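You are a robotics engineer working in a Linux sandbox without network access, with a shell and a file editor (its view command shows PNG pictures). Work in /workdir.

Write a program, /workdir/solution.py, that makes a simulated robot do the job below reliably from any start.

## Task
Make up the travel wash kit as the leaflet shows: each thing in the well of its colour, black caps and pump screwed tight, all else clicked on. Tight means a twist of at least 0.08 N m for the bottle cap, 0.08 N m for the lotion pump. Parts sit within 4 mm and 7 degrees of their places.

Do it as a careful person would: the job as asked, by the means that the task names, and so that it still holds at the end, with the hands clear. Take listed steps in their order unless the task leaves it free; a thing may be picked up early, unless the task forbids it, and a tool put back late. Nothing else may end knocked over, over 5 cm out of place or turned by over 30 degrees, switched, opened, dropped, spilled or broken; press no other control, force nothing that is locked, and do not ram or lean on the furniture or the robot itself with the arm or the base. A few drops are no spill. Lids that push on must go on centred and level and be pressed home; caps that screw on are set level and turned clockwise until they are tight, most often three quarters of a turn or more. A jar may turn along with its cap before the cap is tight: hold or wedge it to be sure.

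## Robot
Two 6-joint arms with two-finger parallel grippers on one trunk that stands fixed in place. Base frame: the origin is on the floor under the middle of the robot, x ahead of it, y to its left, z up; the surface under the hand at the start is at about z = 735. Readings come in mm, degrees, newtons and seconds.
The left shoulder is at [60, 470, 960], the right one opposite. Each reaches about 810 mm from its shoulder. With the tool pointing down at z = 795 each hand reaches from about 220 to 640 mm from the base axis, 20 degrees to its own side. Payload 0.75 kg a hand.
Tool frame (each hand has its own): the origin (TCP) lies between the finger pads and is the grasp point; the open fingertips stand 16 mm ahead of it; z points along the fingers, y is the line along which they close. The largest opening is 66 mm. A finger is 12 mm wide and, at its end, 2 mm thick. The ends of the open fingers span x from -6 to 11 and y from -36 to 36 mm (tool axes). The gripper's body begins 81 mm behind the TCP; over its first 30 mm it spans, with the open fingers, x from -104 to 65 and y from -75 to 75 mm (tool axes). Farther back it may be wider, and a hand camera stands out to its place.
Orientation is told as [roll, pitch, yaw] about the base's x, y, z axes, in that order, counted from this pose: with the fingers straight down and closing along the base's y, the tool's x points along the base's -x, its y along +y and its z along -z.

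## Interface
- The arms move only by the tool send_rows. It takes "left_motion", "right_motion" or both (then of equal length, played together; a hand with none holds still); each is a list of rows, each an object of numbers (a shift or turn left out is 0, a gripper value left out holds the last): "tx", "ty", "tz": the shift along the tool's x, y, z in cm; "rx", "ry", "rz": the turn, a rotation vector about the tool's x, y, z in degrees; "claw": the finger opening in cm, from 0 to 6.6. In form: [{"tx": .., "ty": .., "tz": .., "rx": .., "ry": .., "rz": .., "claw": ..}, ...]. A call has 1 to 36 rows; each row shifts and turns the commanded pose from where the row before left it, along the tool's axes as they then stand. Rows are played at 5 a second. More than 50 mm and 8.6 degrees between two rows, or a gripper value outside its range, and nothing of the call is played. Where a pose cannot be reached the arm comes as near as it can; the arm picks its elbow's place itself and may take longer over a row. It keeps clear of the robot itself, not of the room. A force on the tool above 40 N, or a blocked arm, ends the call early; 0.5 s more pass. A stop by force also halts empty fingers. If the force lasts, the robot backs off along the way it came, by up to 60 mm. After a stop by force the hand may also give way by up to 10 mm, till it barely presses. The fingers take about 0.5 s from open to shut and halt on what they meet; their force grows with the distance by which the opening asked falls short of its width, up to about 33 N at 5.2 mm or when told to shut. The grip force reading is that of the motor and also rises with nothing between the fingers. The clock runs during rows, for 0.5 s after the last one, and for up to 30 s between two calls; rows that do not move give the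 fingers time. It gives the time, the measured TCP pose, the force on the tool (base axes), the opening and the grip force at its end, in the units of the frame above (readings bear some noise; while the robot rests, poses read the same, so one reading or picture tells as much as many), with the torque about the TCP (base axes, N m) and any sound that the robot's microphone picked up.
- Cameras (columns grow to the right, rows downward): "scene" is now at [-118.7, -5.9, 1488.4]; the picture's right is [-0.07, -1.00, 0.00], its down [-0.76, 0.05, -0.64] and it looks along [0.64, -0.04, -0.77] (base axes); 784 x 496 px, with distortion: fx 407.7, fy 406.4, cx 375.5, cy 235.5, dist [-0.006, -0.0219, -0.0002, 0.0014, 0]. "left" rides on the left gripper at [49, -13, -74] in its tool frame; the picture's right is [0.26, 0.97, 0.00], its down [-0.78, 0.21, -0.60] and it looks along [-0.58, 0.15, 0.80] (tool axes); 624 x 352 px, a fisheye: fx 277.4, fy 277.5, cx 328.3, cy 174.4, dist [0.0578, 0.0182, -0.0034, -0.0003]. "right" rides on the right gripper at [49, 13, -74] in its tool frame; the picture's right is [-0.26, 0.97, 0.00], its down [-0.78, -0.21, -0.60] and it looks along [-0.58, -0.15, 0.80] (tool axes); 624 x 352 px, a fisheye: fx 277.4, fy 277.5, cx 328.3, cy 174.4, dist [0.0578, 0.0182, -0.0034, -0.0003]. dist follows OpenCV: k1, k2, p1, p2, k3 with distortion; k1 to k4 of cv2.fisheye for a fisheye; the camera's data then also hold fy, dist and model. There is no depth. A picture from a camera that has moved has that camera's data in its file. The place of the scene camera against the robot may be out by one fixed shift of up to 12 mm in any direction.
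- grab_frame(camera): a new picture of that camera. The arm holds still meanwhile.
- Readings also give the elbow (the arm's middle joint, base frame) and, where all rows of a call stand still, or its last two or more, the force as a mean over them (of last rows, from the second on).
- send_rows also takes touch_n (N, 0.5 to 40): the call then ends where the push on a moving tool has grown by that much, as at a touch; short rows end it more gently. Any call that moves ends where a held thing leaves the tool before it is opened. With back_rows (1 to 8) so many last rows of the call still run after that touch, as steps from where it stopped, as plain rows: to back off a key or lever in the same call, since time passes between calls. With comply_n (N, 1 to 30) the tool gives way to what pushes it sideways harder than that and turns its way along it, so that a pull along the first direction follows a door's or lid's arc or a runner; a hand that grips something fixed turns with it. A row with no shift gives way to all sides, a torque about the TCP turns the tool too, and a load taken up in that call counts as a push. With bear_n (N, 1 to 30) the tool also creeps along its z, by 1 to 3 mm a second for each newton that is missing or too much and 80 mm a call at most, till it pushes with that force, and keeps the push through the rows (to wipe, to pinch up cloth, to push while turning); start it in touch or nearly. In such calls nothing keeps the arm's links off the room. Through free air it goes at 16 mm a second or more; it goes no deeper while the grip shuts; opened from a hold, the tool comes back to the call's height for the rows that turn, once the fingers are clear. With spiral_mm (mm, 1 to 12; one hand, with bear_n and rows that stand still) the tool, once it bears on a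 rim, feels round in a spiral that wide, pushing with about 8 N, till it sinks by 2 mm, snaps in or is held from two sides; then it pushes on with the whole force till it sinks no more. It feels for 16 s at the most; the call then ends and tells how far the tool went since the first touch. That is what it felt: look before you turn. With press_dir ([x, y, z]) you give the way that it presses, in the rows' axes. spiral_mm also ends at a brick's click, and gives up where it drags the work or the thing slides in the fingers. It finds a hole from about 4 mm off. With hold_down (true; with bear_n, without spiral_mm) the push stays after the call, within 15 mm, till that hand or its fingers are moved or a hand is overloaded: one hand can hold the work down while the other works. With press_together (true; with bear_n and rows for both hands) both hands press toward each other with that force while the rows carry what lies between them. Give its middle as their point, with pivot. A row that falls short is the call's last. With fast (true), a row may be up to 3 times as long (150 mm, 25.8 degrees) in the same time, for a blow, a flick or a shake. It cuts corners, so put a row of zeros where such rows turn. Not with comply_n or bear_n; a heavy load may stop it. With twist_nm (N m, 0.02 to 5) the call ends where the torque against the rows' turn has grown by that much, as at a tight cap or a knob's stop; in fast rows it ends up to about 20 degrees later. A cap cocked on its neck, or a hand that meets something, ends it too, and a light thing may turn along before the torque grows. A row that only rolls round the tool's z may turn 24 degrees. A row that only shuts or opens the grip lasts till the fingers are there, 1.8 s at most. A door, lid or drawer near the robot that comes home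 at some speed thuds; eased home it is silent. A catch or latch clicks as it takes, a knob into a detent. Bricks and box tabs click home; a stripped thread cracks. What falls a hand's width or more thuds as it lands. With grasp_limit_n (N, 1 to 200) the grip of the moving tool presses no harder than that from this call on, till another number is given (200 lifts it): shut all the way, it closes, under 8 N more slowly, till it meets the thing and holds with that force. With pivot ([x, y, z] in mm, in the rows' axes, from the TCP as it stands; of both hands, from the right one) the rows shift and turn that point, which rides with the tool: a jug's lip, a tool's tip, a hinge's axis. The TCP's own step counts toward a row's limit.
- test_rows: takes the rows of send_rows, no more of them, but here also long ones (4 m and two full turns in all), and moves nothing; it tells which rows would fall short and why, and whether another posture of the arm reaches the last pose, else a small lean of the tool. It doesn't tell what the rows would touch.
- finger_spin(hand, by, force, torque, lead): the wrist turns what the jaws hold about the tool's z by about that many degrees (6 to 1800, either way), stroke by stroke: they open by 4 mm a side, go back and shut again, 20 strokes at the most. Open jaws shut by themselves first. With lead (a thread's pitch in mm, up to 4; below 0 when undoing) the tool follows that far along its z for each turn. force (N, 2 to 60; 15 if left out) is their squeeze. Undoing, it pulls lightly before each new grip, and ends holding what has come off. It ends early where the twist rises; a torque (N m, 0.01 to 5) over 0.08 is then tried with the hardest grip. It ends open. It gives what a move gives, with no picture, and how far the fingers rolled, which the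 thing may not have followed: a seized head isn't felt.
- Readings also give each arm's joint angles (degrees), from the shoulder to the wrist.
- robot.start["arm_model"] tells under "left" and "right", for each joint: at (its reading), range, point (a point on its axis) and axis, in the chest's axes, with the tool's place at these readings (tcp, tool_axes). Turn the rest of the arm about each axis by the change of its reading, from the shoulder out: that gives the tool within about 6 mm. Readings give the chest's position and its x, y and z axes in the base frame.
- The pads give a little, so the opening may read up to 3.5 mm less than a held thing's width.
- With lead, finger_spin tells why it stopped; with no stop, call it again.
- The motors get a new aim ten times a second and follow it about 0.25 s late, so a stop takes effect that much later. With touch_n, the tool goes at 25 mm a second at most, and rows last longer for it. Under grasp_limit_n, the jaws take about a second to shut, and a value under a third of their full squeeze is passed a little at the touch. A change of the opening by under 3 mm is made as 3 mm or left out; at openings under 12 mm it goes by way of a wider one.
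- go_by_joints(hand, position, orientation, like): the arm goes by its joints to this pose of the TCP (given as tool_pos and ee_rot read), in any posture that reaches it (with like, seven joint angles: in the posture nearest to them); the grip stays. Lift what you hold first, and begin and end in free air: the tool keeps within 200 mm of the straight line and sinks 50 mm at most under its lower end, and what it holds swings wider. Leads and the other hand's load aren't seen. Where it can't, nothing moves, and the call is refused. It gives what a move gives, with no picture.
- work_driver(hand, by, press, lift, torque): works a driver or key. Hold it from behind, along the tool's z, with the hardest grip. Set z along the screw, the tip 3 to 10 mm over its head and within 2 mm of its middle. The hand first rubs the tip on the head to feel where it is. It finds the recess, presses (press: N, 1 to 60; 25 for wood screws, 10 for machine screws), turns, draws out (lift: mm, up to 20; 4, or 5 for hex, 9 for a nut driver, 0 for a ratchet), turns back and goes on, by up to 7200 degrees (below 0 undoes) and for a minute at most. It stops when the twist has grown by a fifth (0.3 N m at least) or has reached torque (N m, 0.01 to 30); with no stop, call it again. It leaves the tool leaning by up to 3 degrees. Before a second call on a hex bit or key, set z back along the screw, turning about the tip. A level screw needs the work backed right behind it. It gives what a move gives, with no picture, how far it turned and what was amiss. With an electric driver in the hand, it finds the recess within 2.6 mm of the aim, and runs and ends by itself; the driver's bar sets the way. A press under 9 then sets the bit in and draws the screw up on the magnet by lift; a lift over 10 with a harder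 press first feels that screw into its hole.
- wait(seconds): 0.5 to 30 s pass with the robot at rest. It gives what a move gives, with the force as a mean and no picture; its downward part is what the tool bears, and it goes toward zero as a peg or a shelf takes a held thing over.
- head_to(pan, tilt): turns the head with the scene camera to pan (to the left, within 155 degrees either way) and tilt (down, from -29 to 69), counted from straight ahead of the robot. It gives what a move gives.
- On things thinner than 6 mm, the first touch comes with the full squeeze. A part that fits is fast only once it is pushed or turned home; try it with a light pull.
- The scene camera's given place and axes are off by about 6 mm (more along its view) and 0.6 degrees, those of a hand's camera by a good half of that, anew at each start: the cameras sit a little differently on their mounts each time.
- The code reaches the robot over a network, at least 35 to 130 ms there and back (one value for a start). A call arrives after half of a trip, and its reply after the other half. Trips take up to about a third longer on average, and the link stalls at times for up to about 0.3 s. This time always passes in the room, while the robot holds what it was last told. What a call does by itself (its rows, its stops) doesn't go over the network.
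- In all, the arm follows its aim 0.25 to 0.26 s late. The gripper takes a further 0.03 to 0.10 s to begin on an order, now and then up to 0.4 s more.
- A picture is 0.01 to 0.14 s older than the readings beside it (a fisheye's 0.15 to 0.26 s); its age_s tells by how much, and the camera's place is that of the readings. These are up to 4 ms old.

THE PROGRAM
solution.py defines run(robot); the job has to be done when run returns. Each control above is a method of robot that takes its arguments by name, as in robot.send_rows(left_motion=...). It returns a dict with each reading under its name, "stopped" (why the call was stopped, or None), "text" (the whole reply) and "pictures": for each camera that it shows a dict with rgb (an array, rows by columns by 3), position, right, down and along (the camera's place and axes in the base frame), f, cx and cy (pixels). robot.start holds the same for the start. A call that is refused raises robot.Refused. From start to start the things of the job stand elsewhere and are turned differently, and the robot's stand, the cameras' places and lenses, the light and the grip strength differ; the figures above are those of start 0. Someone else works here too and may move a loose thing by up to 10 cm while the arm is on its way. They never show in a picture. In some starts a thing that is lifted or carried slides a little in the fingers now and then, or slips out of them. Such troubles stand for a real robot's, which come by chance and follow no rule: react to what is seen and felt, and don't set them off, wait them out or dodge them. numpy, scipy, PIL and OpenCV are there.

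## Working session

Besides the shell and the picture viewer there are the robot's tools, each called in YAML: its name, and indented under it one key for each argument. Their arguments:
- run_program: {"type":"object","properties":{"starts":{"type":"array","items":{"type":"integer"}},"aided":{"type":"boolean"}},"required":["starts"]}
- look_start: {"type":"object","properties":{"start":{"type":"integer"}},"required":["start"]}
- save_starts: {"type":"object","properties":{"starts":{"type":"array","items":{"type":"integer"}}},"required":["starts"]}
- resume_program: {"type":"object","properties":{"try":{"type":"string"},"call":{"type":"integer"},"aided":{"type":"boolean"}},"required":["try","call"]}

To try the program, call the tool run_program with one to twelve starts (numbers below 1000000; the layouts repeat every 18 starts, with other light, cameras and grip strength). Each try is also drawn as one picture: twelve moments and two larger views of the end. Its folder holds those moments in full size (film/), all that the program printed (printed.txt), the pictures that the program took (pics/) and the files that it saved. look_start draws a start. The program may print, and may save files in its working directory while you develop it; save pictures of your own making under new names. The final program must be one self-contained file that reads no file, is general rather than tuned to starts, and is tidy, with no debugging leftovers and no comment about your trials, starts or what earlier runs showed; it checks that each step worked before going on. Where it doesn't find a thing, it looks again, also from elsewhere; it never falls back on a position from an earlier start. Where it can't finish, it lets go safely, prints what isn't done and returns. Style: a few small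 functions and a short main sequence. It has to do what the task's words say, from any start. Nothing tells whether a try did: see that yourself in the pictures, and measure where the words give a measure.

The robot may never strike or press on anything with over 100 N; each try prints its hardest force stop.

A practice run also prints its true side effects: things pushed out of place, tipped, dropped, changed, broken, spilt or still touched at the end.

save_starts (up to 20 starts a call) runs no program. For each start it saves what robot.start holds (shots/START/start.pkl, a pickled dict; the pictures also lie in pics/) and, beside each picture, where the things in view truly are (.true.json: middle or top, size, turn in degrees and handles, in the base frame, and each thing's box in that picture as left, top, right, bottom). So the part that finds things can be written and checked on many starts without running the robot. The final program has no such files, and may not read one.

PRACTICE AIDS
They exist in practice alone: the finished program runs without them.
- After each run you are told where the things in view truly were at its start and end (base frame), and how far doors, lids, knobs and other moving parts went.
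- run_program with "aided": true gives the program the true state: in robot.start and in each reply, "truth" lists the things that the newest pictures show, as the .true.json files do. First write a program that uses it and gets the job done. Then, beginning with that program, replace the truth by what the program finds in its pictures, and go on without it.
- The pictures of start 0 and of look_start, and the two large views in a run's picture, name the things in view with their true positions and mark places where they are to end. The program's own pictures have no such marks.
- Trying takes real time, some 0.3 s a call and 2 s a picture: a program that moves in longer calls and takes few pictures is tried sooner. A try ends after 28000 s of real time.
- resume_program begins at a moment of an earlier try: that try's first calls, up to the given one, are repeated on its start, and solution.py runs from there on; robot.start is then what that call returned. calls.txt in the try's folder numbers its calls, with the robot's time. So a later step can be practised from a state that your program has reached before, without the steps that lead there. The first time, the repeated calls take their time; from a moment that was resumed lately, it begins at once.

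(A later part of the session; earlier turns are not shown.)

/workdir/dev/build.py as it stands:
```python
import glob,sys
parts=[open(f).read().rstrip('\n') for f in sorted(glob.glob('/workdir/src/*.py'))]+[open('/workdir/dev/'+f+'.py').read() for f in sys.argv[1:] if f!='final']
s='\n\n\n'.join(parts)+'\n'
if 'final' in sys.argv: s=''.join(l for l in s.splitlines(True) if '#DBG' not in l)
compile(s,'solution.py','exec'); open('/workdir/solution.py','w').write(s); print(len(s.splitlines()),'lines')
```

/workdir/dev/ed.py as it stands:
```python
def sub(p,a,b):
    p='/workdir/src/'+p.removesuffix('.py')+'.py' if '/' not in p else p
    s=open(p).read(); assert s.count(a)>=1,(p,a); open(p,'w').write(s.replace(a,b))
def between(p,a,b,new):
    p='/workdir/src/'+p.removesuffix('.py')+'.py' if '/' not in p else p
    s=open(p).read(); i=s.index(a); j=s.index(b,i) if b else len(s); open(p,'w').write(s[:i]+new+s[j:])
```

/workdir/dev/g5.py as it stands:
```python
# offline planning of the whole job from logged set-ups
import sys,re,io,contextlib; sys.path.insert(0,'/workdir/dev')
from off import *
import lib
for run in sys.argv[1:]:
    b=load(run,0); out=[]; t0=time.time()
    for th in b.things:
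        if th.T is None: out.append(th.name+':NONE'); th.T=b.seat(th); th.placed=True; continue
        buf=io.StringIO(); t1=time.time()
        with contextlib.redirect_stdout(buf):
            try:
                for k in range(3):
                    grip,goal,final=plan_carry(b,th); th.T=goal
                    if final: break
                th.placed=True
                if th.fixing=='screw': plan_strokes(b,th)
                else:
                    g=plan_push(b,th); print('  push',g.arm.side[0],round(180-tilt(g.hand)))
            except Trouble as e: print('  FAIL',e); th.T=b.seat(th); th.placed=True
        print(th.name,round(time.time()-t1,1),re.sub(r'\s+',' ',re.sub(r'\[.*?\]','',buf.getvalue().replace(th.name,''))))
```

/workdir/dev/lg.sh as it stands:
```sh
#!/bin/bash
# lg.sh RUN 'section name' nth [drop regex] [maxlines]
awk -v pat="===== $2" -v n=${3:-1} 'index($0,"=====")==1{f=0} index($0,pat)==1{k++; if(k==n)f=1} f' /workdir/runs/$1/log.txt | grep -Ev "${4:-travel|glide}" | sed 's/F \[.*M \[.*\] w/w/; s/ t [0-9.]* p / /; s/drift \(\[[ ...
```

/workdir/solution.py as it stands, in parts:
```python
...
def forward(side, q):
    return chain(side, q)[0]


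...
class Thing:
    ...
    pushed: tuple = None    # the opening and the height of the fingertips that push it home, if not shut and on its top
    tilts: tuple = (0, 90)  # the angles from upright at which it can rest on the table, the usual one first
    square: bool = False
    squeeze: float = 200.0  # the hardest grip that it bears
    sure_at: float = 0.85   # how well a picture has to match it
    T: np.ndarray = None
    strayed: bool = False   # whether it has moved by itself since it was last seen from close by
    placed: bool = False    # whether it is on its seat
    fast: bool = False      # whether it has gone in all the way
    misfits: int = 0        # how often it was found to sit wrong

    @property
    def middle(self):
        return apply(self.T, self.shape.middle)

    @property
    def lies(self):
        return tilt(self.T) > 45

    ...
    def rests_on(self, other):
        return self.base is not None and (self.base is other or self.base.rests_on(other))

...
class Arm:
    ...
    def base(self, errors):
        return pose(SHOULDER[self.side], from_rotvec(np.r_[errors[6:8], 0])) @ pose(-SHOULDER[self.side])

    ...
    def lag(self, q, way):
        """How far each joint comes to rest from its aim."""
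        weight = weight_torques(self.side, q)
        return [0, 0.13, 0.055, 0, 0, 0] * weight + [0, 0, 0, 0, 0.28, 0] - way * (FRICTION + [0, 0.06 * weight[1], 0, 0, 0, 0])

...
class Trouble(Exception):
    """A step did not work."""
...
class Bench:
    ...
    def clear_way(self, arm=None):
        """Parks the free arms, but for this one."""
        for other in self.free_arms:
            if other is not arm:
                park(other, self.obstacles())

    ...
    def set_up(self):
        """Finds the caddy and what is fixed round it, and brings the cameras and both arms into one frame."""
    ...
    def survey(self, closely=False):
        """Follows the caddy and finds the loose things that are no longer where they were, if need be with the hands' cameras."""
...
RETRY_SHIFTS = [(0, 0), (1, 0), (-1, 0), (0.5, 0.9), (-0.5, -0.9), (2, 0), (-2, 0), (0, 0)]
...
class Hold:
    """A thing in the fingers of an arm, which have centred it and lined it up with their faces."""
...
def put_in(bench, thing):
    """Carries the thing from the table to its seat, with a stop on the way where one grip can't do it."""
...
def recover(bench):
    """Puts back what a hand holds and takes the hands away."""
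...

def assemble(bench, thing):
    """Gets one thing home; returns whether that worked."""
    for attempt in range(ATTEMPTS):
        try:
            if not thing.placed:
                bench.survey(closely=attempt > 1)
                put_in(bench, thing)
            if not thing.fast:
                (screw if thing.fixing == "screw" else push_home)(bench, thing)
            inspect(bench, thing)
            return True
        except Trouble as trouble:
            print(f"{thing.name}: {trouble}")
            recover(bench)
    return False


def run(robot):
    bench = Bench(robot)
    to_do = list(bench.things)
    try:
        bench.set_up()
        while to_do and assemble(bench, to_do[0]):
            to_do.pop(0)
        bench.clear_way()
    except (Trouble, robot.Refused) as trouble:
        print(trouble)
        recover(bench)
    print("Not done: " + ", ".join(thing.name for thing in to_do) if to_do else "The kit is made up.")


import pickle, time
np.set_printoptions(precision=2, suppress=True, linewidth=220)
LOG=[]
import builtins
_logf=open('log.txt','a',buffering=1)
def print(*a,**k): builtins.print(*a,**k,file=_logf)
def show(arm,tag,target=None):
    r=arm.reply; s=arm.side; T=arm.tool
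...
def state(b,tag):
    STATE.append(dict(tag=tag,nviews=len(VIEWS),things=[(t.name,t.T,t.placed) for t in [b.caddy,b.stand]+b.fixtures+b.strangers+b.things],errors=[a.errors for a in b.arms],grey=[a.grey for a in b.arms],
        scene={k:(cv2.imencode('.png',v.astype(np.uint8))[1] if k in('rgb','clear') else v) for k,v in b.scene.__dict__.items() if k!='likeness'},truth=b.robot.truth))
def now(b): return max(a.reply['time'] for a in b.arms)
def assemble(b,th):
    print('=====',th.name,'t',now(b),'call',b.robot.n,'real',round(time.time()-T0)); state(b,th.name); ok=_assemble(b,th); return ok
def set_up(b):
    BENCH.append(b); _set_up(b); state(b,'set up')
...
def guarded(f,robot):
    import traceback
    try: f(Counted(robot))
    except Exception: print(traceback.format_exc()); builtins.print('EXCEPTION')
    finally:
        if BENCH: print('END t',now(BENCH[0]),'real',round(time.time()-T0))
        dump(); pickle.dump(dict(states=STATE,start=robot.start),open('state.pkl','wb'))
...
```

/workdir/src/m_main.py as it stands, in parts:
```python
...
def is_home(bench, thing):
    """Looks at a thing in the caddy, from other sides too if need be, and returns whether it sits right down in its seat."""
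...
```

```bash
cd /workdir && cat > /tmp/e3.py <<'E'
import sys; sys.path.insert(0,'/workdir/dev')
from ed import *
between('m_main','def assemble(','','''def assemble(bench, thing):
    """Gets one thing home; one that sits wrong is driven home once more, and then put in anew."""
    thing.done, misfits = False, 0
    for attempt in range(ATTEMPTS):
        try:
            bench.survey(closely=attempt > 1)
            if not thing.placed:
                put_in(bench, thing)
            elif attempt:
                is_home(bench, thing)
            if not thing.fast:
                (screw if thing.fixing == "screw" else push_home)(bench, thing)
            if is_home(bench, thing):
                thing.fast = thing.done = True
                return
            misfits += 1
            thing.placed, thing.fast = bool(misfits % 2), False
        except Trouble as trouble:
            print(f"{thing.name}: {trouble}")
            recover(bench)
    raise Trouble(f"{thing.name}: given up")


def run(robot):
    bench = Bench(robot)
    checked_again = [thing for thing in bench.things if not any(other.rests_on(thing) for other in bench.things)]
    try:
        bench.set_up()
        for thing in bench.things + checked_again:
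            assemble(bench, thing)
    except (Trouble, robot.Refused) as trouble:
        print(trouble)
        recover(bench)
    with contextlib.suppress(Trouble):
        bench.clear_way()
    undone = [thing.name for thing in bench.things if not thing.done]
    print("Not done: " + ", ".join(undone) if undone else "The kit is made up.")
''')
sub('f_things','''    fast: bool = False      # whether it has gone in all the way
''','''    fast: bool = False      # whether it has gone in all the way
    done: bool = False      # whether a picture has shown that
''')
E
python3 /tmp/e3.py; cat > dev/x11.py <<'E'
ATTEMPTS=4; RETRY_SHIFTS=RETRY_SHIFTS[:6]
def whole(robot):
    import traceback
    b=Bench(robot); b.set_up(); errors=0
    if 'prepare' in globals(): prepare(b)
    for k,t in enumerate(b.things+[t for t in b.things if not any(o.rests_on(t) for o in b.things)]):
        if t.base and not t.base.done or k>16 and not t.done or now(b)>4200: continue
        try: assemble(b,t)
        except Trouble as e: print(e)
        except robot.Refused as e: print('REFUSED',e); recover(b)
        except Exception:
            print(traceback.format_exc()); errors+=1
            if errors>1: raise
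            recover(b)
    b.clear_way(); state(b,'end'); builtins.print('undone',[t.name for t in b.things if not t.done])
def run(robot): guarded(whole,robot)
E
cat > dev/x14.py <<'E'
# add after x11: no screwing; some things are let fall on their first carry
def screw(b,t): t.fast=True; t.level+=t.rests
_travel=Hold.travel; FALL=[]
def falling(self,q):
    if self.thing in FALL:
        FALL.remove(self.thing); arm=self.arm; plain=arm.send
        def send(rows,**o):
            rows=rows[:6]; rows[min(3,len(rows)-1)]['claw']=min(self.grip.opening,66)/10; print('   DROPPED'); plain(rows,**o)
            arm.aim = forward(arm.side, arm.read - 0.8 * arm.lag(arm.read, 0)); return 'dropped'
        arm.send=send
        try: _travel(self,q)
        finally: del arm.send; arm.send([{'claw':0.0},{},{}])
    _travel(self,q)
Hold.travel=falling
def prepare(b):
    k=int(abs(b.robot.start['left_tool_pos'][0])*10)%2
    FALL.extend(b.things[i] for i in ([1,3,6,8,9,11,14,16],[2,4,5,7,10,12,13,15])[k])
E
cat dev/sm.sh; cat dev/off.py; cat dev/x12.py; python3 dev/build.py x0 x11; python3 -m pyflakes solution.py 2>/dev/null | head; df -h /workdir | tail -1; du -sh runs
```

```text
#!/bin/bash
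# usage: sm.sh RUN  -> one compact line per thing
python3 - "$@" <<'P'
import sys,glob,re
for d in sorted(glob.glob(f'/workdir/runs/{sys.argv[1]}*')):
    out=['--- '+d.split('/')[-1]]
    for l in open(d+'/log.txt'):
        l=l.rstrip()
        if l.startswith('====='): m=re.match(r'===== (.*) t (\d+)',l); out.append(f'{m[1][-11:]}@{m[2]}')
        elif m:=re.match(r'  plan .* ([\d.]+) (left|right) (\d+) w .* (True|False)',l): out[-1]+=f' {m[2][0].upper()}{m[3]}'+('' if m[4]=='True' else '>stage')
        elif m:=re.match(r'   INSPECT .* (True|False) \[(.*)\] ([\d.]+)',l): out[-1]+=f' z{float(m[2].split()[2]):.1f}/t{m[3]}' if m[1]=='True' else ' unseen'
        elif m:=re.match(r'\s+#o (\d+) blocked',l): out[-1]+=f' BLOCK(o{m[1]})'
        elif m:=re.match(r'\s+down (\d+)',l): out[-1]=re.sub(r' p\d+( snap)?$',r'\1',out[-1])+f' p{m[1]}'
        elif m:=re.match(r'\s+#o (\d+) pushed',l): out[-1]+=f' PUSHED(o{m[1]})'
        elif m:=re.match(r'\s+left (-?\d+) (True|False)',l): out[-1]+=f' {m[1]}{"!" if m[2]=="True" else ""}' if int(m[1])<60 or m[2]=='True' else ''
        elif m:=re.match(r'\s+TEXT \d+ (.*)',l): out[-1]+=' snap' if m[1]=='heard: snap' else f' <{m[1][:75]}>'
        elif m:=re.match(r'\s+hollow ([-\d.e]+)',l): out[-1]+=f' h{float(m[1]):.2f}'
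        elif m:=re.match(r'\s+ATTITUDE (\d+) (\S+)',l): out[-1]+=f' ATT{m[1]}/{m[2]}'
        elif 'DROPPED' in l: out[-1]+=' DROP'
        elif 'SLID' in l: out[-1]+=' SLID'
        elif m:=re.match(r'\s+PULL changed (\S+) (\d+)',l): out[-1]+=f' PULL{float(m[1]):.2f}/{m[2]}'
        elif re.match(r'[a-zA-Z]',l): out[-1]+=' ['+(l.split(': ')[-1] if l[0].islower() else l)[:90]+']'
    print(' | '.join(out))
P
# offline bench from a run's state.pkl
import sys,pickle; sys.path.insert(0,'/workdir/dev')
from lib import *
class FakeRobot:
    class Refused(Exception): pass
    def __init__(s,start): s.start=start
def load(run,k=0):
    run=sorted(glob.glob(f'/workdir/runs/{run}'))[-1]
    P=pickle.load(open(run+'/state.pkl','rb')); V,_=pickle.load(open(run+'/views.pkl','rb'))
    st=P['states'][k] if isinstance(k,int) else [s for s in P['states'] if s['tag']==k][0]
    b=Bench(FakeRobot(P['start']))
    b.fixtures=[Thing('leaflet',LEAFLET),Thing('leaflet',LEAFLET),Thing('wall',box(100,2000,0,2000))]
    for t,(n,T,p) in zip([b.caddy,b.stand]+b.fixtures+b.strangers+b.things,st['things']): t.T,t.placed=T,p
    for a,e,g in zip(b.arms,st['errors'],st['grey']): a.errors,a.grey=(e if len(e)==14 else np.r_[e[:6],0,0,e[9:]]),g
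    b.scene=mkview(st['scene']); own,other=b.fixtures[:2]
    on_table, aside = TABLE[..., 0] > own.T[0, 3] - 335, other.T[1, 3] - TABLE[..., 1]
    b.ours, b.theirs = on_table & (aside > 170), on_table & (aside < 350)
    b.views=[mkview(v) for v in V]; b.truth=P['start'].get('truth',[]); b.P=P; b.run=run
    for v in b.views:
        a=b.arms[v.side=='right']; v.T=a.camera(v.read,a.errors); v.grey=a.grey
    return b
def show_all(b,v,things,scale=2):
    im=None
    for th in things:
        if th.T is not None and th.shape.high<500: im=overlay(v,placed(th.T,th.shape.outline(apply(inverse(th.T),v.eye))),scale=scale,im=im)
    return im
ATTEMPTS=2; RETRY_SHIFTS=RETRY_SHIFTS[:4]
def part(robot):
    b=Bench(robot); b.set_up()
    k=int(abs(robot.start['left_tool_pos'][0])*10)%2
    print('variant',k)
    for i in ([0,3,6],[2,5,8])[k]:
        t=b.things[i]
        if not assemble(b,t): break
        if i==3:
            t.fast=False; assemble(b,t)
    b.clear_way(); state(b,'end')
def run(robot): guarded(part,robot)
2122 lines
/dev/vda        252G  3.7G   78G   5% /
2.0G	runs
```

```bash
cd /workdir
timeout 500 python3 dev/g5.py 029_start68 2>&1 | tail -22 | cut -c1-150
```

```text
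shampoo bottle 0.2  plan 1.7 left 18 w 34 49 -32 -89 True push l 18 
conditioner bottle 3.5  plan 3.0 left 0 w 34 49 -115 -120 False plan 0.8 right 18 w 34 49 60 91 True push r 12 
lotion bottle 3.2  plan 4.1 left 30 w 34 49 -97 180 False plan 0.6 right 0 w 34 49 0 91 True push r 6 
bottle nozzle 0.3  plan 4.5 left 18 w 19.4 34.4 -117 -44 True push l 18 
bottle nozzle 0.4  plan 3.2 right 12 w 19.4 34.4 63 46 True push r 12 
lotion pump 3.9  plan 5.4 right 66 w 31 46 91 28 True strokes right 6 84 96 helper 15 1.25 
bottle cap 3.7  plan 2.8 left 18 w 28 43 -63 -44 True strokes left 24 0 96 helper 15 1.19 
bottle cap 3.7  plan 4.6 left 36 w 28 43 -162 -53 True strokes right 18 90 96 helper 60 1.17 
pump cover 0.3  plan 1.5 right 6 w 31 46 0 37 True push r 6 
day cream pot 0.4  plan 4.0 right 18 w 38 53 72 46 True push l 6 
night cream pot 0.4  plan 3.9 left 24 w 38 53 -18 -44 True push r 6 
toothbrush handle 0.5  plan 0.8 right 18 w 20 35 63 19 True push r 6 
lip balm 0.4  plan 0.5 right 12 w 20 35 45 46 True push r 6 
pot lid 0.4  plan 4.1 left 6 w 39 54 -27 -53 True push l 6 
pot lid 0.5  plan 4.7 left 18 w 39 54 -45 -53 True push r 6 
toothbrush head 0.4  plan 5.6 right 0 w 13 28 -71 -89 True push r 0 
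brush cover 0.5  plan 7.7 right 72 w 22 37 70 10 True push r 6 
```

run_program:
  starts: [74,75,76,77,79,81,86,87,88,89,90,91]

```text
start 74: the program ran to its end; ended at 3389 s after 2048 calls; force stops 0; side effects: none; picture: runs/030_start74/film.png
truly, at the start (base frame, mm): wash kit caddy middle [450.0, -102.0, 751.0], turned -89.0 degrees; shampoo bottle middle [560.0, 261.0, 774.0], turned -63.0 degrees; conditioner bottle middle [363.0, 165.0, 774.0], turned 5.0 degrees; lotion bottle middle [443.0, 236.0, 774.0], turned 88.0 degrees; day cream pot middle [288.0, -186.0, 750.0], turned -110.0 degrees; night cream pot middle [274.0, 211.0, 750.0], turned -142.0 degrees; toothbrush handle middle [352.0, -375.0, 770.0], turned -75.0 degrees; lip balm middle [501.0, -248.0, 766.0], turned -170.0 degrees; bottle nozzle middle [400.0, 40.0, 743.0], turned -90.0 degrees; bottle cap middle [287.0, -56.0, 747.0], turned 0.0 degrees; bottle nozzle middle [364.0, 270.0, 743.0], turned -172.0 degrees; bottle cap middle [294.0, 148.0, 747.0], turned 175.0 degrees; pot lid middle [338.0, 34.0, 740.0], turned 156.0 degrees; pot lid middle [555.0, 161.0, 740.0], turned -64.0 degrees; lotion pump middle [315.0, -296.0, 750.0], turned -132.0 degrees; pump cover middle [494.0, -409.0, 747.0], turned -6.0 degrees
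truly, at the end (base frame, mm): wash kit caddy middle [453.0, -102.0, 751.0], turned -87.0 degrees; shampoo bottle middle [483.0, -34.0, 780.0], turned -91.0 degrees; conditioner bottle middle [487.0, -100.0, 780.0], turned 89.0 degrees; lotion bottle middle [490.0, -166.0, 780.0], turned 92.0 degrees; day cream pot middle [420.0, -24.0, 770.0], turned -135.0 degrees; night cream pot middle [423.0, -80.0, 770.0], turned -49.0 degrees; toothbrush handle middle [425.0, -135.0, 776.0], turned -91.0 degrees; lip balm middle [428.0, -185.0, 772.0], turned -176.0 degrees; bottle cap middle [483.0, -34.0, 820.0], turned 152.0 degrees; bottle cap middle [487.0, -100.0, 820.0], turned -23.0 degrees; pot lid middle [423.0, -80.0, 785.0], turned -138.0 degrees; pot lid middle [420.0, -24.0, 785.0], turned -88.0 degrees; lotion pump middle [490.0, -166.0, 803.0], turned 111.0 degrees; pump cover middle [490.0, -166.0, 836.0], turned 4.0 degrees; toothbrush cover middle [425.0, -135.0, 839.0], turned 165.0 degrees; roller spool middle [300.0, 550.0, 774.0], turned -90.0 degrees
undone ['bottle nozzle', 'bottle nozzle']

start 75: the program ran to its end; ended at 3554 s after 2036 calls; force stops 1, the hardest at 51 N; side effects: kit day on the floor; picture: runs/030_start75/film.png
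truly, at the start (base frame, mm): wash kit caddy middle [501.0, -34.0, 751.0], turned -91.0 degrees; shampoo bottle middle [539.0, 257.0, 774.0], turned -36.0 degrees; conditioner bottle middle [391.0, 146.0, 774.0], turned 34.0 degrees; lotion bottle middle [744.0, 263.0, 774.0], turned 121.0 degrees; day cream pot middle [478.0, 251.0, 750.0], turned -179.0 degrees; night cream pot middle [387.0, 76.0, 750.0], turned -167.0 degrees; toothbrush handle middle [408.0, -60.0, 770.0], turned 0.0 degrees; lip balm middle [344.0, -212.0, 766.0], turned 99.0 degrees; bottle nozzle middle [406.0, 261.0, 743.0], turned 15.0 degrees; bottle cap middle [360.0, -34.0, 747.0], turned -120.0 degrees; bottle nozzle middle [292.0, 150.0, 743.0], turned -113.0 degrees; bottle cap middle [323.0, -142.0, 747.0], turned 69.0 degrees; pot lid middle [347.0, 292.0, 740.0], turned -163.0 degrees; pot lid middle [300.0, 402.0, 740.0], turned 1.0 degrees; lotion pump middle [480.0, -247.0, 750.0], turned 106.0 degrees; pump cover middle [675.0, -296.0, 747.0], turned -21.0 degrees
truly, at the end (base frame, mm): wash kit caddy middle [500.0, -34.0, 751.0], turned -92.0 degrees; shampoo bottle middle [536.0, 30.0, 780.0], turned -95.0 degrees; conditioner bottle middle [534.0, -36.0, 780.0], turned 85.0 degrees; lotion bottle middle [532.0, -101.0, 780.0], turned 88.0 degrees; night cream pot middle [472.0, -9.0, 770.0], turned 178.0 degrees; toothbrush handle middle [470.0, -65.0, 777.0], turned -19.0 degrees; lip balm middle [467.0, -114.0, 772.0], turned 96.0 degrees; bottle cap middle [536.0, 30.0, 820.0], turned 74.0 degrees; bottle cap middle [534.0, -36.0, 820.0], turned -80.0 degrees; pot lid middle [498.0, 19.0, 772.0], turned -155.0 degrees; pot lid middle [300.0, 402.0, 740.0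], turned 1.0 degrees; lotion pump middle [532.0, -101.0, 803.0], turned 73.0 degrees; pump cover middle [532.0, -101.0, 836.0], turned -14.0 degrees; toothbrush head middle [469.0, -65.0, 835.0], turned -94.0 degrees; toothbrush cover middle [311.0, 54.0, 746.0], turned -125.0 degrees; roller spool middle [350.0, 650.0, 774.0], turned -90.0 degrees
undone ['bottle nozzle', 'bottle nozzle', 'pot lid', 'pot lid', 'brush cover']

start 76: the program ran to its end; ended at 711 s after 419 calls; force stops 0; side effects: kit conditioner is still touched; picture: runs/030_start76/film.png
truly, at the start (base frame, mm): wash kit caddy middle [499.0, 2.0, 751.0], turned -92.0 degrees; shampoo bottle middle [527.0, 221.0, 774.0], turned -1.0 degrees; conditioner bottle middle [447.0, 259.0, 774.0], turned 51.0 degrees; lotion bottle middle [389.0, 198.0, 774.0], turned 77.0 degrees; day cream pot middle [346.0, -245.0, 750.0], turned 160.0 degrees; night cream pot middle [315.0, 96.0, 750.0], turned -162.0 degrees; toothbrush handle middle [392.0, 20.0, 770.0], turned -21.0 degrees; lip balm middle [477.0, -256.0, 766.0], turned -94.0 degrees; bottle nozzle middle [288.0, 155.0, 743.0], turned 178.0 degrees; bottle cap middle [383.0, -69.0, 747.0], turned 141.0 degrees; bottle nozzle middle [488.0, 363.0, 743.0], turned -27.0 degrees; bottle cap middle [312.0, 256.0, 747.0], turned -108.0 degrees; pot lid middle [303.0, 318.0, 740.0], turned -47.0 degrees; pot lid middle [574.0, 292.0, 740.0], turned -128.0 degrees; lotion pump middle [477.0, -187.0, 750.0], turned 135.0 degrees; pump cover middle [454.0, -326.0, 747.0], turned 105.0 degrees
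truly, at the end (base frame, mm): wash kit caddy middle [499.0, 2.0, 751.0], turned -92.0 degrees; shampoo bottle middle [522.0, 26.0, 784.0], turned -33.0 degrees; conditioner bottle middle [491.0, 262.0, 825.0], turned 60.0 degrees; lotion bottle middle [389.0, 198.0, 774.0], turned 77.0 degrees; day cream pot middle [346.0, -245.0, 750.0], turned 160.0 degrees; night cream pot middle [315.0, 96.0, 750.0], turned -162.0 degrees; toothbrush handle middle [392.0, 20.0, 770.0], turned -21.0 degrees; lip balm middle [477.0, -256.0, 766.0], turned -94.0 degrees; bottle nozzle middle [288.0, 155.0, 743.0], turned 178.0 degrees; bottle cap middle [383.0, -69.0, 747.0], turned 141.0 degrees; bottle nozzle middle [488.0, 363.0, 743.0], turned -27.0 degrees; bottle cap middle [312.0, 256.0, 747.0], turned -108.0 degrees; pot lid middle [303.0, 318.0, 740.0], turned -47.0 degrees; pot lid middle [574.0, 292.0, 740.0], turned -128.0 degrees; lotion pump middle [477.0, -187.0, 750.0], turned 135.0 degrees; pump cover middle [454.0, -326.0, 747.0], turned 105.0 degrees
EXCEPTION

start 77: the program ran to its end; ended at 2773 s after 1749 calls; force stops 0; side effects: none; picture: runs/030_start77/film.png
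truly, at the start (base frame, mm): wash kit caddy middle [502.0, 42.0, 751.0], turned -91.0 degrees; shampoo bottle middle [487.0, 232.0, 774.0], turned -165.0 degrees; conditioner bottle middle [542.0, 296.0, 774.0], turned -58.0 degrees; lotion bottle middle [307.0, 298.0, 774.0], turned -65.0 degrees; day cream pot middle [394.0, -113.0, 750.0], turned 116.0 degrees; night cream pot middle [347.0, -246.0, 750.0], turned 59.0 degrees; toothbrush handle middle [310.0, 73.0, 770.0], turned 63.0 degrees; lip balm middle [318.0, -324.0, 766.0], turned -74.0 degrees; bottle nozzle middle [389.0, 139.0, 743.0], turned 52.0 degrees; bottle cap middle [311.0, -106.0, 747.0], turned -50.0 degrees; bottle nozzle middle [401.0, 246.0, 743.0], turned -107.0 degrees; bottle cap middle [701.0, 323.0, 747.0], turned -101.0 degrees; pot lid middle [400.0, 354.0, 740.0], turned -43.0 degrees; pot lid middle [299.0, 162.0, 740.0], turned 41.0 degrees; lotion pump middle [662.0, -259.0, 750.0], turned 126.0 degrees; pump cover middle [381.0, -37.0, 747.0], turned -106.0 degrees
truly, at the end (base frame, mm): wash kit caddy middle [502.0, 41.0, 751.0], turned -91.0 degrees; shampoo bottle middle [538.0, 107.0, 780.0], turned -94.0 degrees; conditioner bottle middle [536.0, 41.0, 780.0], turned -94.0 degrees; lotion bottle middle [534.0, -26.0, 780.0], turned -92.0 degrees; day cream pot middle [475.0, 121.0, 770.0], turned 154.0 degrees; night cream pot middle [474.0, 65.0, 770.0], turned 176.0 degrees; toothbrush handle middle [472.0, 9.0, 776.0], turned 87.0 degrees; lip balm middle [471.0, -41.0, 772.0], turned -93.0 degrees; bottle cap middle [536.0, 41.0, 820.0], turned 144.0 degrees; bottle cap middle [538.0, 107.0, 820.0], turned 57.0 degrees; pot lid middle [475.0, 121.0,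 785.0], turned -72.0 degrees; pot lid middle [474.0, 65.0, 785.0], turned 40.0 degrees; lotion pump middle [534.0, -26.0, 803.0], turned 63.0 degrees; pump cover middle [534.0, -26.0, 836.0], turned -124.0 degrees; toothbrush cover middle [472.0, 9.0, 839.0], turned -170.0 degrees; roller spool middle [350.0, 650.0, 774.0], turned -90.0 degrees
undone ['bottle nozzle', 'bottle nozzle']

start 79: the program ran to its end; ended at 2677 s after 1734 calls; force stops 0; side effects: none; picture: runs/030_start79/film.png
truly, at the start (base frame, mm): wash kit caddy middle [487.0, -14.0, 751.0], turned -90.0 degrees; shampoo bottle middle [413.0, 153.0, 774.0], turned -171.0 degrees; conditioner bottle middle [436.0, 288.0, 774.0], turned -7.0 degrees; lotion bottle middle [537.0, 162.0, 774.0], turned 12.0 degrees; day cream pot middle [323.0, -221.0, 750.0], turned -45.0 degrees; night cream pot middle [532.0, 267.0, 750.0], turned -109.0 degrees; toothbrush handle middle [288.0, -277.0, 770.0], turned 39.0 degrees; lip balm middle [287.0, 148.0, 766.0], turned 132.0 degrees; bottle nozzle middle [615.0, 248.0, 743.0], turned -11.0 degrees; bottle cap middle [384.0, 90.0, 747.0], turned 68.0 degrees; bottle nozzle middle [463.0, 353.0, 743.0], turned 107.0 degrees; bottle cap middle [353.0, -52.0, 747.0], turned 52.0 degrees; pot lid middle [664.0, 381.0, 740.0], turned 90.0 degrees; pot lid middle [686.0, 266.0, 740.0], turned -16.0 degrees; lotion pump middle [506.0, -168.0, 750.0], turned 10.0 degrees; pump cover middle [635.0, -260.0, 747.0], turned 170.0 degrees
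truly, at the end (base frame, mm): wash kit caddy middle [489.0, -14.0, 751.0], turned -91.0 degrees; shampoo bottle middle [523.0, 51.0, 780.0], turned -93.0 degrees; conditioner bottle middle [523.0, -15.0, 780.0], turned -92.0 degrees; lotion bottle middle [522.0, -81.0, 780.0], turned 86.0 degrees; day cream pot middle [461.0, 65.0, 770.0], turned 68.0 degrees; night cream pot middle [460.0, 10.0, 770.0], turned -150.0 degrees; toothbrush handle middle [459.0, -46.0, 776.0], turned 57.0 degrees; lip balm middle [459.0, -96.0, 772.0], turned 120.0 degrees; bottle cap middle [523.0, -15.0, 820.0], turned -114.0 degrees; bottle cap middle [523.0, 51.0, 820.0], turned -115.0 degrees; pot lid middle [461.0, 65.0, 785.0], turned 55.0 degrees; pot lid middle [460.0, 10.0, 785.0], turned -52.0 degrees; lotion pump middle [522.0, -81.0, 803.0], turned 62.0 degrees; pump cover middle [635.0, -260.0, 747.0], turned 170.0 degrees; toothbrush cover middle [459.0, -46.0, 839.0], turned -180.0 degrees; roller spool middle [350.0, 650.0, 774.0], turned -90.0 degrees
undone ['bottle nozzle', 'bottle nozzle', 'pump cover']

start 81: the program ran to its end; ended at 2787 s after 1759 calls; force stops 0; side effects: none; picture: runs/030_start81/film.png
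truly, at the start (base frame, mm): wash kit caddy middle [456.0, -82.0, 751.0], turned -90.0 degrees; shampoo bottle middle [648.0, 226.0, 774.0], turned 18.0 degrees; conditioner bottle middle [396.0, 226.0, 774.0], turned 79.0 degrees; lotion bottle middle [328.0, -46.0, 774.0], turned -20.0 degrees; day cream pot middle [410.0, -260.0, 750.0], turned 173.0 degrees; night cream pot middle [379.0, 127.0, 750.0], turned 60.0 degrees; toothbrush handle middle [488.0, 77.0, 770.0], turned 40.0 degrees; lip balm middle [361.0, -187.0, 766.0], turned -149.0 degrees; bottle nozzle middle [294.0, -100.0, 743.0], turned 39.0 degrees; bottle cap middle [306.0, 279.0, 747.0], turned -153.0 degrees; bottle nozzle middle [359.0, 62.0, 743.0], turned -154.0 degrees; bottle cap middle [577.0, 235.0, 747.0], turned -150.0 degrees; pot lid middle [436.0, 320.0, 740.0], turned -109.0 degrees; pot lid middle [513.0, 230.0, 740.0], turned 156.0 degrees; lotion pump middle [299.0, -194.0, 750.0], turned 100.0 degrees; pump cover middle [365.0, -350.0, 747.0], turned -11.0 degrees
truly, at the end (base frame, mm): wash kit caddy middle [451.0, -77.0, 751.0], turned -86.0 degrees; shampoo bottle middle [480.0, -9.0, 780.0], turned 94.0 degrees; conditioner bottle middle [484.0, -74.0, 780.0], turned -86.0 degrees; lotion bottle middle [491.0, -140.0, 780.0], turned 94.0 degrees; day cream pot middle [417.0, 0.0, 770.0], turned -176.0 degrees; night cream pot middle [421.0, -56.0, 770.0], turned -56.0 degrees; toothbrush handle middle [425.0, -111.0, 776.0], turned -2.0 degrees; lip balm middle [429.0, -161.0, 772.0], turned -145.0 degrees; bottle nozzle middle [294.0, -100.0, 743.0], turned 39.0 degrees; bottle cap middle [306.0, 279.0, 747.0], turned -153.0 degrees; bottle cap middle [484.0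, -74.0, 820.0], turned 34.0 degrees; pot lid middle [421.0, -56.0, 785.0], turned 166.0 degrees; pot lid middle [417.0, 0.0, 785.0], turned 144.0 degrees; lotion pump middle [491.0, -140.0, 803.0], turned 57.0 degrees; pump cover middle [491.0, -140.0, 836.0], turned 1.0 degrees; toothbrush head middle [425.0, -111.0, 834.0], turned -91.0 degrees
undone ['shampoo bottle', 'bottle nozzle', 'bottle nozzle', 'bottle cap']

start 86: the program ran to its end; ended at 3178 s after 1904 calls; force stops 0; side effects: none; picture: runs/030_start86/film.png
truly, at the start (base frame, mm): wash kit caddy middle [445.0, -53.0, 751.0], turned -89.0 degrees; shampoo bottle middle [428.0, 191.0, 774.0], turned 148.0 degrees; conditioner bottle middle [498.0, 295.0, 774.0], turned -115.0 degrees; lotion bottle middle [650.0, 274.0, 774.0], turned -96.0 degrees; day cream pot middle [368.0, -237.0, 750.0], turned 119.0 degrees; night cream pot middle [582.0, 279.0, 750.0], turned -25.0 degrees; toothbrush handle middle [331.0, 83.0, 770.0], turned 114.0 degrees; lip balm middle [300.0, -187.0, 766.0], turned 95.0 degrees; bottle nozzle middle [271.0, 326.0, 743.0], turned -127.0 degrees; bottle cap middle [263.0, 167.0, 747.0], turned -36.0 degrees; bottle nozzle middle [321.0, -18.0, 743.0], turned -150.0 degrees; bottle cap middle [296.0, -95.0, 747.0], turned 148.0 degrees; pot lid middle [434.0, 120.0, 740.0], turned -92.0 degrees; pot lid middle [362.0, 290.0, 740.0], turned -156.0 degrees; lotion pump middle [545.0, -344.0, 750.0], turned -94.0 degrees; pump cover middle [306.0, -283.0, 747.0], turned 95.0 degrees
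truly, at the end (base frame, mm): wash kit caddy middle [439.0, -54.0, 751.0], turned -86.0 degrees; shampoo bottle middle [469.0, 14.0, 780.0], turned 94.0 degrees; conditioner bottle middle [473.0, -52.0, 780.0], turned -86.0 degrees; lotion bottle middle [478.0, -117.0, 780.0], turned -86.0 degrees; day cream pot middle [405.0, 24.0, 770.0], turned 111.0 degrees; night cream pot middle [409.0, -32.0, 770.0], turned -48.0 degrees; toothbrush handle middle [413.0, -88.0, 776.0], turned 121.0 degrees; lip balm middle [417.0, -137.0, 772.0], turned 99.0 degrees; bottle cap middle [473.0, -52.0, 820.0], turned -103.0 degrees; bottle cap middle [469.0, 14.0, 820.0], turned -1.0 degrees; pot lid middle [405.0, 24.0, 785.0], turned -97.0 degrees; pot lid middle [409.0, -32.0, 785.0], turned 136.0 degrees; lotion pump middle [478.0, -117.0, 803.0], turned 31.0 degrees; pump cover middle [478.0, -117.0, 836.0], turned 70.0 degrees; toothbrush cover middle [413.0, -88.0, 839.0], turned -176.0 degrees; roller spool middle [300.0, 600.0, 774.0], turned -90.0 degrees
undone ['bottle nozzle', 'bottle nozzle']

start 87: the program ran to its end; ended at 691 s after 364 calls; force stops 0; side effects: none; picture: runs/030_start87/film.png
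truly, at the start (base frame, mm): wash kit caddy middle [560.0, -86.0, 751.0], turned -90.0 degrees; shampoo bottle middle [485.0, 109.0, 774.0], turned -68.0 degrees; conditioner bottle middle [399.0, 91.0, 774.0], turned 32.0 degrees; lotion bottle middle [536.0, 203.0, 774.0], turned -173.0 degrees; day cream pot middle [366.0, 237.0, 750.0], turned -144.0 degrees; night cream pot middle [614.0, 223.0, 750.0], turned -149.0 degrees; toothbrush handle middle [404.0, -159.0, 770.0], turned 1.0 degrees; lip balm middle [686.0, -317.0, 766.0], turned 94.0 degrees; bottle nozzle middle [473.0, 295.0, 743.0], turned 151.0 degrees; bottle cap middle [422.0, -106.0, 747.0], turned 135.0 degrees; bottle nozzle middle [457.0, 161.0, 743.0], turned 22.0 degrees; bottle cap middle [428.0, 15.0, 747.0], turned 123.0 degrees; pot lid middle [557.0, 97.0, 740.0], turned -138.0 degrees; pot lid middle [456.0, 227.0, 740.0], turned -133.0 degrees; lotion pump middle [423.0, -277.0, 750.0], turned 122.0 degrees; pump cover middle [502.0, -274.0, 747.0], turned -167.0 degrees
truly, at the end (base frame, mm): wash kit caddy middle [561.0, -85.0, 751.0], turned -90.0 degrees; shampoo bottle middle [595.0, -18.0, 780.0], turned -90.0 degrees; conditioner bottle middle [629.0, -92.0, 784.0], turned -127.0 degrees; lotion bottle middle [536.0, 203.0, 774.0], turned -173.0 degrees; day cream pot middle [366.0, 237.0, 750.0], turned -144.0 degrees; night cream pot middle [614.0, 223.0, 750.0], turned -149.0 degrees; toothbrush handle middle [404.0, -159.0, 770.0], turned 1.0 degrees; lip balm middle [686.0, -317.0, 766.0], turned 94.0 degrees; bottle nozzle middle [473.0, 295.0, 743.0], turned 151.0 degrees; bottle cap middle [422.0, -106.0, 747.0], turned 135.0 degrees; bottle nozzle middle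 [457.0, 161.0, 743.0], turned 22.0 degrees; pot lid middle [557.0, 97.0, 740.0], turned -138.0 degrees; lotion pump middle [423.0, -277.0, 750.0], turned 122.0 degrees; pump cover middle [502.0, -274.0, 747.0], turned -167.0 degrees; toothbrush head middle [590.0, -314.0, 809.0], turned -93.0 degrees; toothbrush cover middle [355.0, -63.0, 746.0], turned -69.0 degrees
EXCEPTION

start 88: the program ran to its end; ended at 2884 s after 1727 calls; force stops 0; side effects: none; picture: runs/030_start88/film.png
truly, at the start (base frame, mm): wash kit caddy middle [495.0, -5.0, 751.0], turned -90.0 degrees; shampoo bottle middle [306.0, 139.0, 774.0], turned 82.0 degrees; conditioner bottle middle [454.0, 307.0, 774.0], turned 58.0 degrees; lotion bottle middle [351.0, 358.0, 774.0], turned -137.0 degrees; day cream pot middle [335.0, -238.0, 750.0], turned -77.0 degrees; night cream pot middle [370.0, 265.0, 750.0], turned 138.0 degrees; toothbrush handle middle [452.0, -277.0, 770.0], turned 166.0 degrees; lip balm middle [354.0, 101.0, 766.0], turned 51.0 degrees; bottle nozzle middle [640.0, 218.0, 743.0], turned -163.0 degrees; bottle cap middle [296.0, 36.0, 747.0], turned -63.0 degrees; bottle nozzle middle [570.0, 367.0, 743.0], turned -88.0 degrees; bottle cap middle [539.0, 216.0, 747.0], turned 119.0 degrees; pot lid middle [463.0, 215.0, 740.0], turned 82.0 degrees; pot lid middle [382.0, 18.0, 740.0], turned -5.0 degrees; lotion pump middle [462.0, -179.0, 750.0], turned 160.0 degrees; pump cover middle [403.0, -247.0, 747.0], turned 22.0 degrees
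truly, at the end (base frame, mm): wash kit caddy middle [484.0, -5.0, 751.0], turned -89.0 degrees; shampoo bottle middle [517.0, 62.0, 780.0], turned 91.0 degrees; conditioner bottle middle [519.0, -4.0, 780.0], turned 91.0 degrees; lotion bottle middle [520.0, -70.0, 780.0], turned -89.0 degrees; day cream pot middle [454.0, 74.0, 770.0], turned -98.0 degrees; night cream pot middle [455.0, 18.0, 770.0], turned 68.0 degrees; toothbrush handle middle [456.0, -37.0, 776.0], turned 156.0 degrees; lip balm middle [457.0, -87.0, 772.0], turned 19.0 degrees; bottle cap middle [519.0, -4.0, 820.0], turned 82.0 degrees; bottle cap middle [517.0, 62.0, 820.0], turned -88.0 degrees; pot lid middle [455.0, 18.0, 785.0], turned 83.0 degrees; pot lid middle [454.0, 74.0, 785.0], turned -31.0 degrees; lotion pump middle [520.0, -70.0, 803.0], turned 55.0 degrees; pump cover middle [520.0, -70.0, 836.0], turned 77.0 degrees; toothbrush cover middle [456.0, -37.0, 839.0], turned 173.0 degrees; roller spool middle [350.0, 650.0, 774.0], turned -90.0 degrees
undone ['bottle nozzle', 'bottle nozzle']

start 89: the program ran to its end; ended at 2959 s after 1852 calls; force stops 0; side effects: none; picture: runs/030_start89/film.png
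truly, at the start (base frame, mm): wash kit caddy middle [495.0, -17.0, 751.0], turned -93.0 degrees; shampoo bottle middle [324.0, 194.0, 774.0], turned -139.0 degrees; conditioner bottle middle [489.0, 216.0, 774.0], turned -96.0 degrees; lotion bottle middle [607.0, 406.0, 774.0], turned 111.0 degrees; day cream pot middle [350.0, -85.0, 750.0], turned -180.0 degrees; night cream pot middle [370.0, 133.0, 750.0], turned 91.0 degrees; toothbrush handle middle [325.0, -134.0, 770.0], turned -70.0 degrees; lip balm middle [471.0, 144.0, 766.0], turned 92.0 degrees; bottle nozzle middle [316.0, 22.0, 743.0], turned -77.0 degrees; bottle cap middle [443.0, 294.0, 747.0], turned -130.0 degrees; bottle nozzle middle [368.0, 249.0, 743.0], turned 68.0 degrees; bottle cap middle [589.0, 291.0, 747.0], turned 135.0 degrees; pot lid middle [425.0, 362.0, 740.0], turned -60.0 degrees; pot lid middle [578.0, 224.0, 740.0], turned -121.0 degrees; lotion pump middle [379.0, 11.0, 750.0], turned 69.0 degrees; pump cover middle [304.0, -22.0, 747.0], turned -2.0 degrees
truly, at the end (base frame, mm): wash kit caddy middle [500.0, -17.0, 751.0], turned -95.0 degrees; shampoo bottle middle [539.0, 46.0, 780.0], turned -98.0 degrees; conditioner bottle middle [534.0, -20.0, 780.0], turned -98.0 degrees; lotion bottle middle [529.0, -86.0, 780.0], turned 83.0 degrees; day cream pot middle [478.0, 64.0, 770.0], turned -147.0 degrees; night cream pot middle [474.0, 9.0, 770.0], turned 70.0 degrees; toothbrush handle middle [469.0, -47.0, 776.0], turned -111.0 degrees; lip balm middle [465.0, -97.0, 772.0], turned 62.0 degrees; bottle cap middle [539.0, 46.0, 820.0], turned -7.0 degrees; bottle cap middle [534.0, -20.0, 820.0], turned -25.0 degrees; pot lid middle [474.0, 9.0, 785.0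], turned -145.0 degrees; pot lid middle [478.0, 64.0, 785.0], turned -161.0 degrees; lotion pump middle [529.0, -86.0, 803.0], turned -10.0 degrees; pump cover middle [529.0, -86.0, 836.0], turned -31.0 degrees; toothbrush cover middle [469.0, -47.0, 839.0], turned -157.0 degrees; roller spool middle [350.0, 650.0, 774.0], turned -90.0 degrees
undone ['bottle nozzle', 'bottle nozzle']

start 90: the program ran to its end; ended at 3060 s after 1924 calls; force stops 2, the hardest at 42 N; side effects: none; picture: runs/030_start90/film.png
truly, at the start (base frame, mm): wash kit caddy middle [459.0, -71.0, 751.0], turned -89.0 degrees; shampoo bottle middle [376.0, 338.0, 774.0], turned 157.0 degrees; conditioner bottle middle [396.0, 172.0, 774.0], turned -65.0 degrees; lotion bottle middle [341.0, -44.0, 774.0], turned -143.0 degrees; day cream pot middle [336.0, -131.0, 750.0], turned 9.0 degrees; night cream pot middle [274.0, -157.0, 750.0], turned 88.0 degrees; toothbrush handle middle [251.0, -304.0, 770.0], turned -58.0 degrees; lip balm middle [265.0, -1.0, 766.0], turned 93.0 degrees; bottle nozzle middle [348.0, 114.0, 743.0], turned -118.0 degrees; bottle cap middle [531.0, 310.0, 747.0], turned 20.0 degrees; bottle nozzle middle [411.0, 96.0, 743.0], turned 122.0 degrees; bottle cap middle [335.0, 167.0, 747.0], turned -128.0 degrees; pot lid middle [296.0, 273.0, 740.0], turned 49.0 degrees; pot lid middle [575.0, 208.0, 740.0], turned 82.0 degrees; lotion pump middle [298.0, -332.0, 750.0], turned -87.0 degrees; pump cover middle [404.0, -314.0, 747.0], turned -77.0 degrees
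truly, at the end (base frame, mm): wash kit caddy middle [461.0, -71.0, 751.0], turned -91.0 degrees; shampoo bottle middle [496.0, -6.0, 780.0], turned 86.0 degrees; conditioner bottle middle [495.0, -72.0, 780.0], turned -94.0 degrees; lotion bottle middle [494.0, -137.0, 780.0], turned -91.0 degrees; day cream pot middle [433.0, 9.0, 770.0], turned 28.0 degrees; night cream pot middle [432.0, -46.0, 770.0], turned 56.0 degrees; toothbrush handle middle [432.0, -102.0, 776.0], turned -110.0 degrees; lip balm middle [431.0, -153.0, 772.0], turned 73.0 degrees; bottle cap middle [495.0, -72.0, 820.0], turned 62.0 degrees; bottle cap middle [496.0, -6.0, 820.0], turned 129.0 degrees; pot lid middle [432.0, -46.0, 785.0], turned -50.0 degrees; pot lid middle [433.0, 9.0, 785.0], turned 46.0 degrees; lotion pump middle [494.0, -137.0, 803.0], turned 35.0 degrees; pump cover middle [494.0, -137.0, 836.0], turned -87.0 degrees; toothbrush cover middle [432.0, -102.0, 839.0], turned -136.0 degrees; roller spool middle [300.0, 600.0, 774.0], turned -90.0 degrees
undone ['bottle nozzle', 'bottle nozzle']

start 91: the program ran to its end; ended at 3501 s after 2204 calls; force stops 0; side effects: none; picture: runs/030_start91/film.png
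truly, at the start (base frame, mm): wash kit caddy middle [511.0, -44.0, 751.0], turned -90.0 degrees; shampoo bottle middle [504.0, 317.0, 774.0], turned 142.0 degrees; conditioner bottle middle [349.0, 48.0, 774.0], turned -59.0 degrees; lotion bottle middle [363.0, 168.0, 774.0], turned -29.0 degrees; day cream pot middle [402.0, -312.0, 750.0], turned -11.0 degrees; night cream pot middle [484.0, 119.0, 750.0], turned 162.0 degrees; toothbrush handle middle [413.0, -99.0, 770.0], turned -157.0 degrees; lip balm middle [334.0, -184.0, 766.0], turned 27.0 degrees; bottle nozzle middle [454.0, 276.0, 743.0], turned 176.0 degrees; bottle cap middle [515.0, 207.0, 747.0], turned 149.0 degrees; bottle nozzle middle [603.0, 334.0, 743.0], turned 97.0 degrees; bottle cap middle [456.0, 191.0, 747.0], turned 60.0 degrees; pot lid middle [433.0, 334.0, 740.0], turned 174.0 degrees; pot lid middle [362.0, 307.0, 740.0], turned 32.0 degrees; lotion pump middle [509.0, -219.0, 750.0], turned -143.0 degrees; pump cover middle [343.0, -109.0, 747.0], turned 18.0 degrees
truly, at the end (base frame, mm): wash kit caddy middle [515.0, -45.0, 751.0], turned -93.0 degrees; shampoo bottle middle [553.0, 19.0, 780.0], turned 84.0 degrees; conditioner bottle middle [549.0, -47.0, 780.0], turned -96.0 degrees; lotion bottle middle [545.0, -113.0, 780.0], turned -93.0 degrees; day cream pot middle [490.0, 37.0, 777.0], turned -66.0 degrees; night cream pot middle [487.0, -19.0, 777.0], turned -179.0 degrees; toothbrush handle middle [484.0, -75.0, 776.0], turned 164.0 degrees; lip balm middle [481.0, -125.0, 772.0], turned 24.0 degrees; bottle cap middle [553.0, 19.0, 820.0], turned -19.0 degrees; bottle cap middle [549.0, -47.0, 820.0], turned -44.0 degrees; pot lid middle [433.0, 334.0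, 740.0], turned 174.0 degrees; pot lid middle [485.0, 42.0, 789.0], turned 66.0 degrees; lotion pump middle [545.0, -113.0, 803.0], turned 44.0 degrees; pump cover middle [545.0, -113.0, 836.0], turned -2.0 degrees; toothbrush head middle [484.0, -74.0, 834.0], turned -86.0 degrees; toothbrush cover middle [450.0, -208.0, 746.0], turned 48.0 degrees
undone ['bottle nozzle', 'bottle nozzle', 'night cream pot', 'pot lid', 'pot lid', 'brush cover']
```

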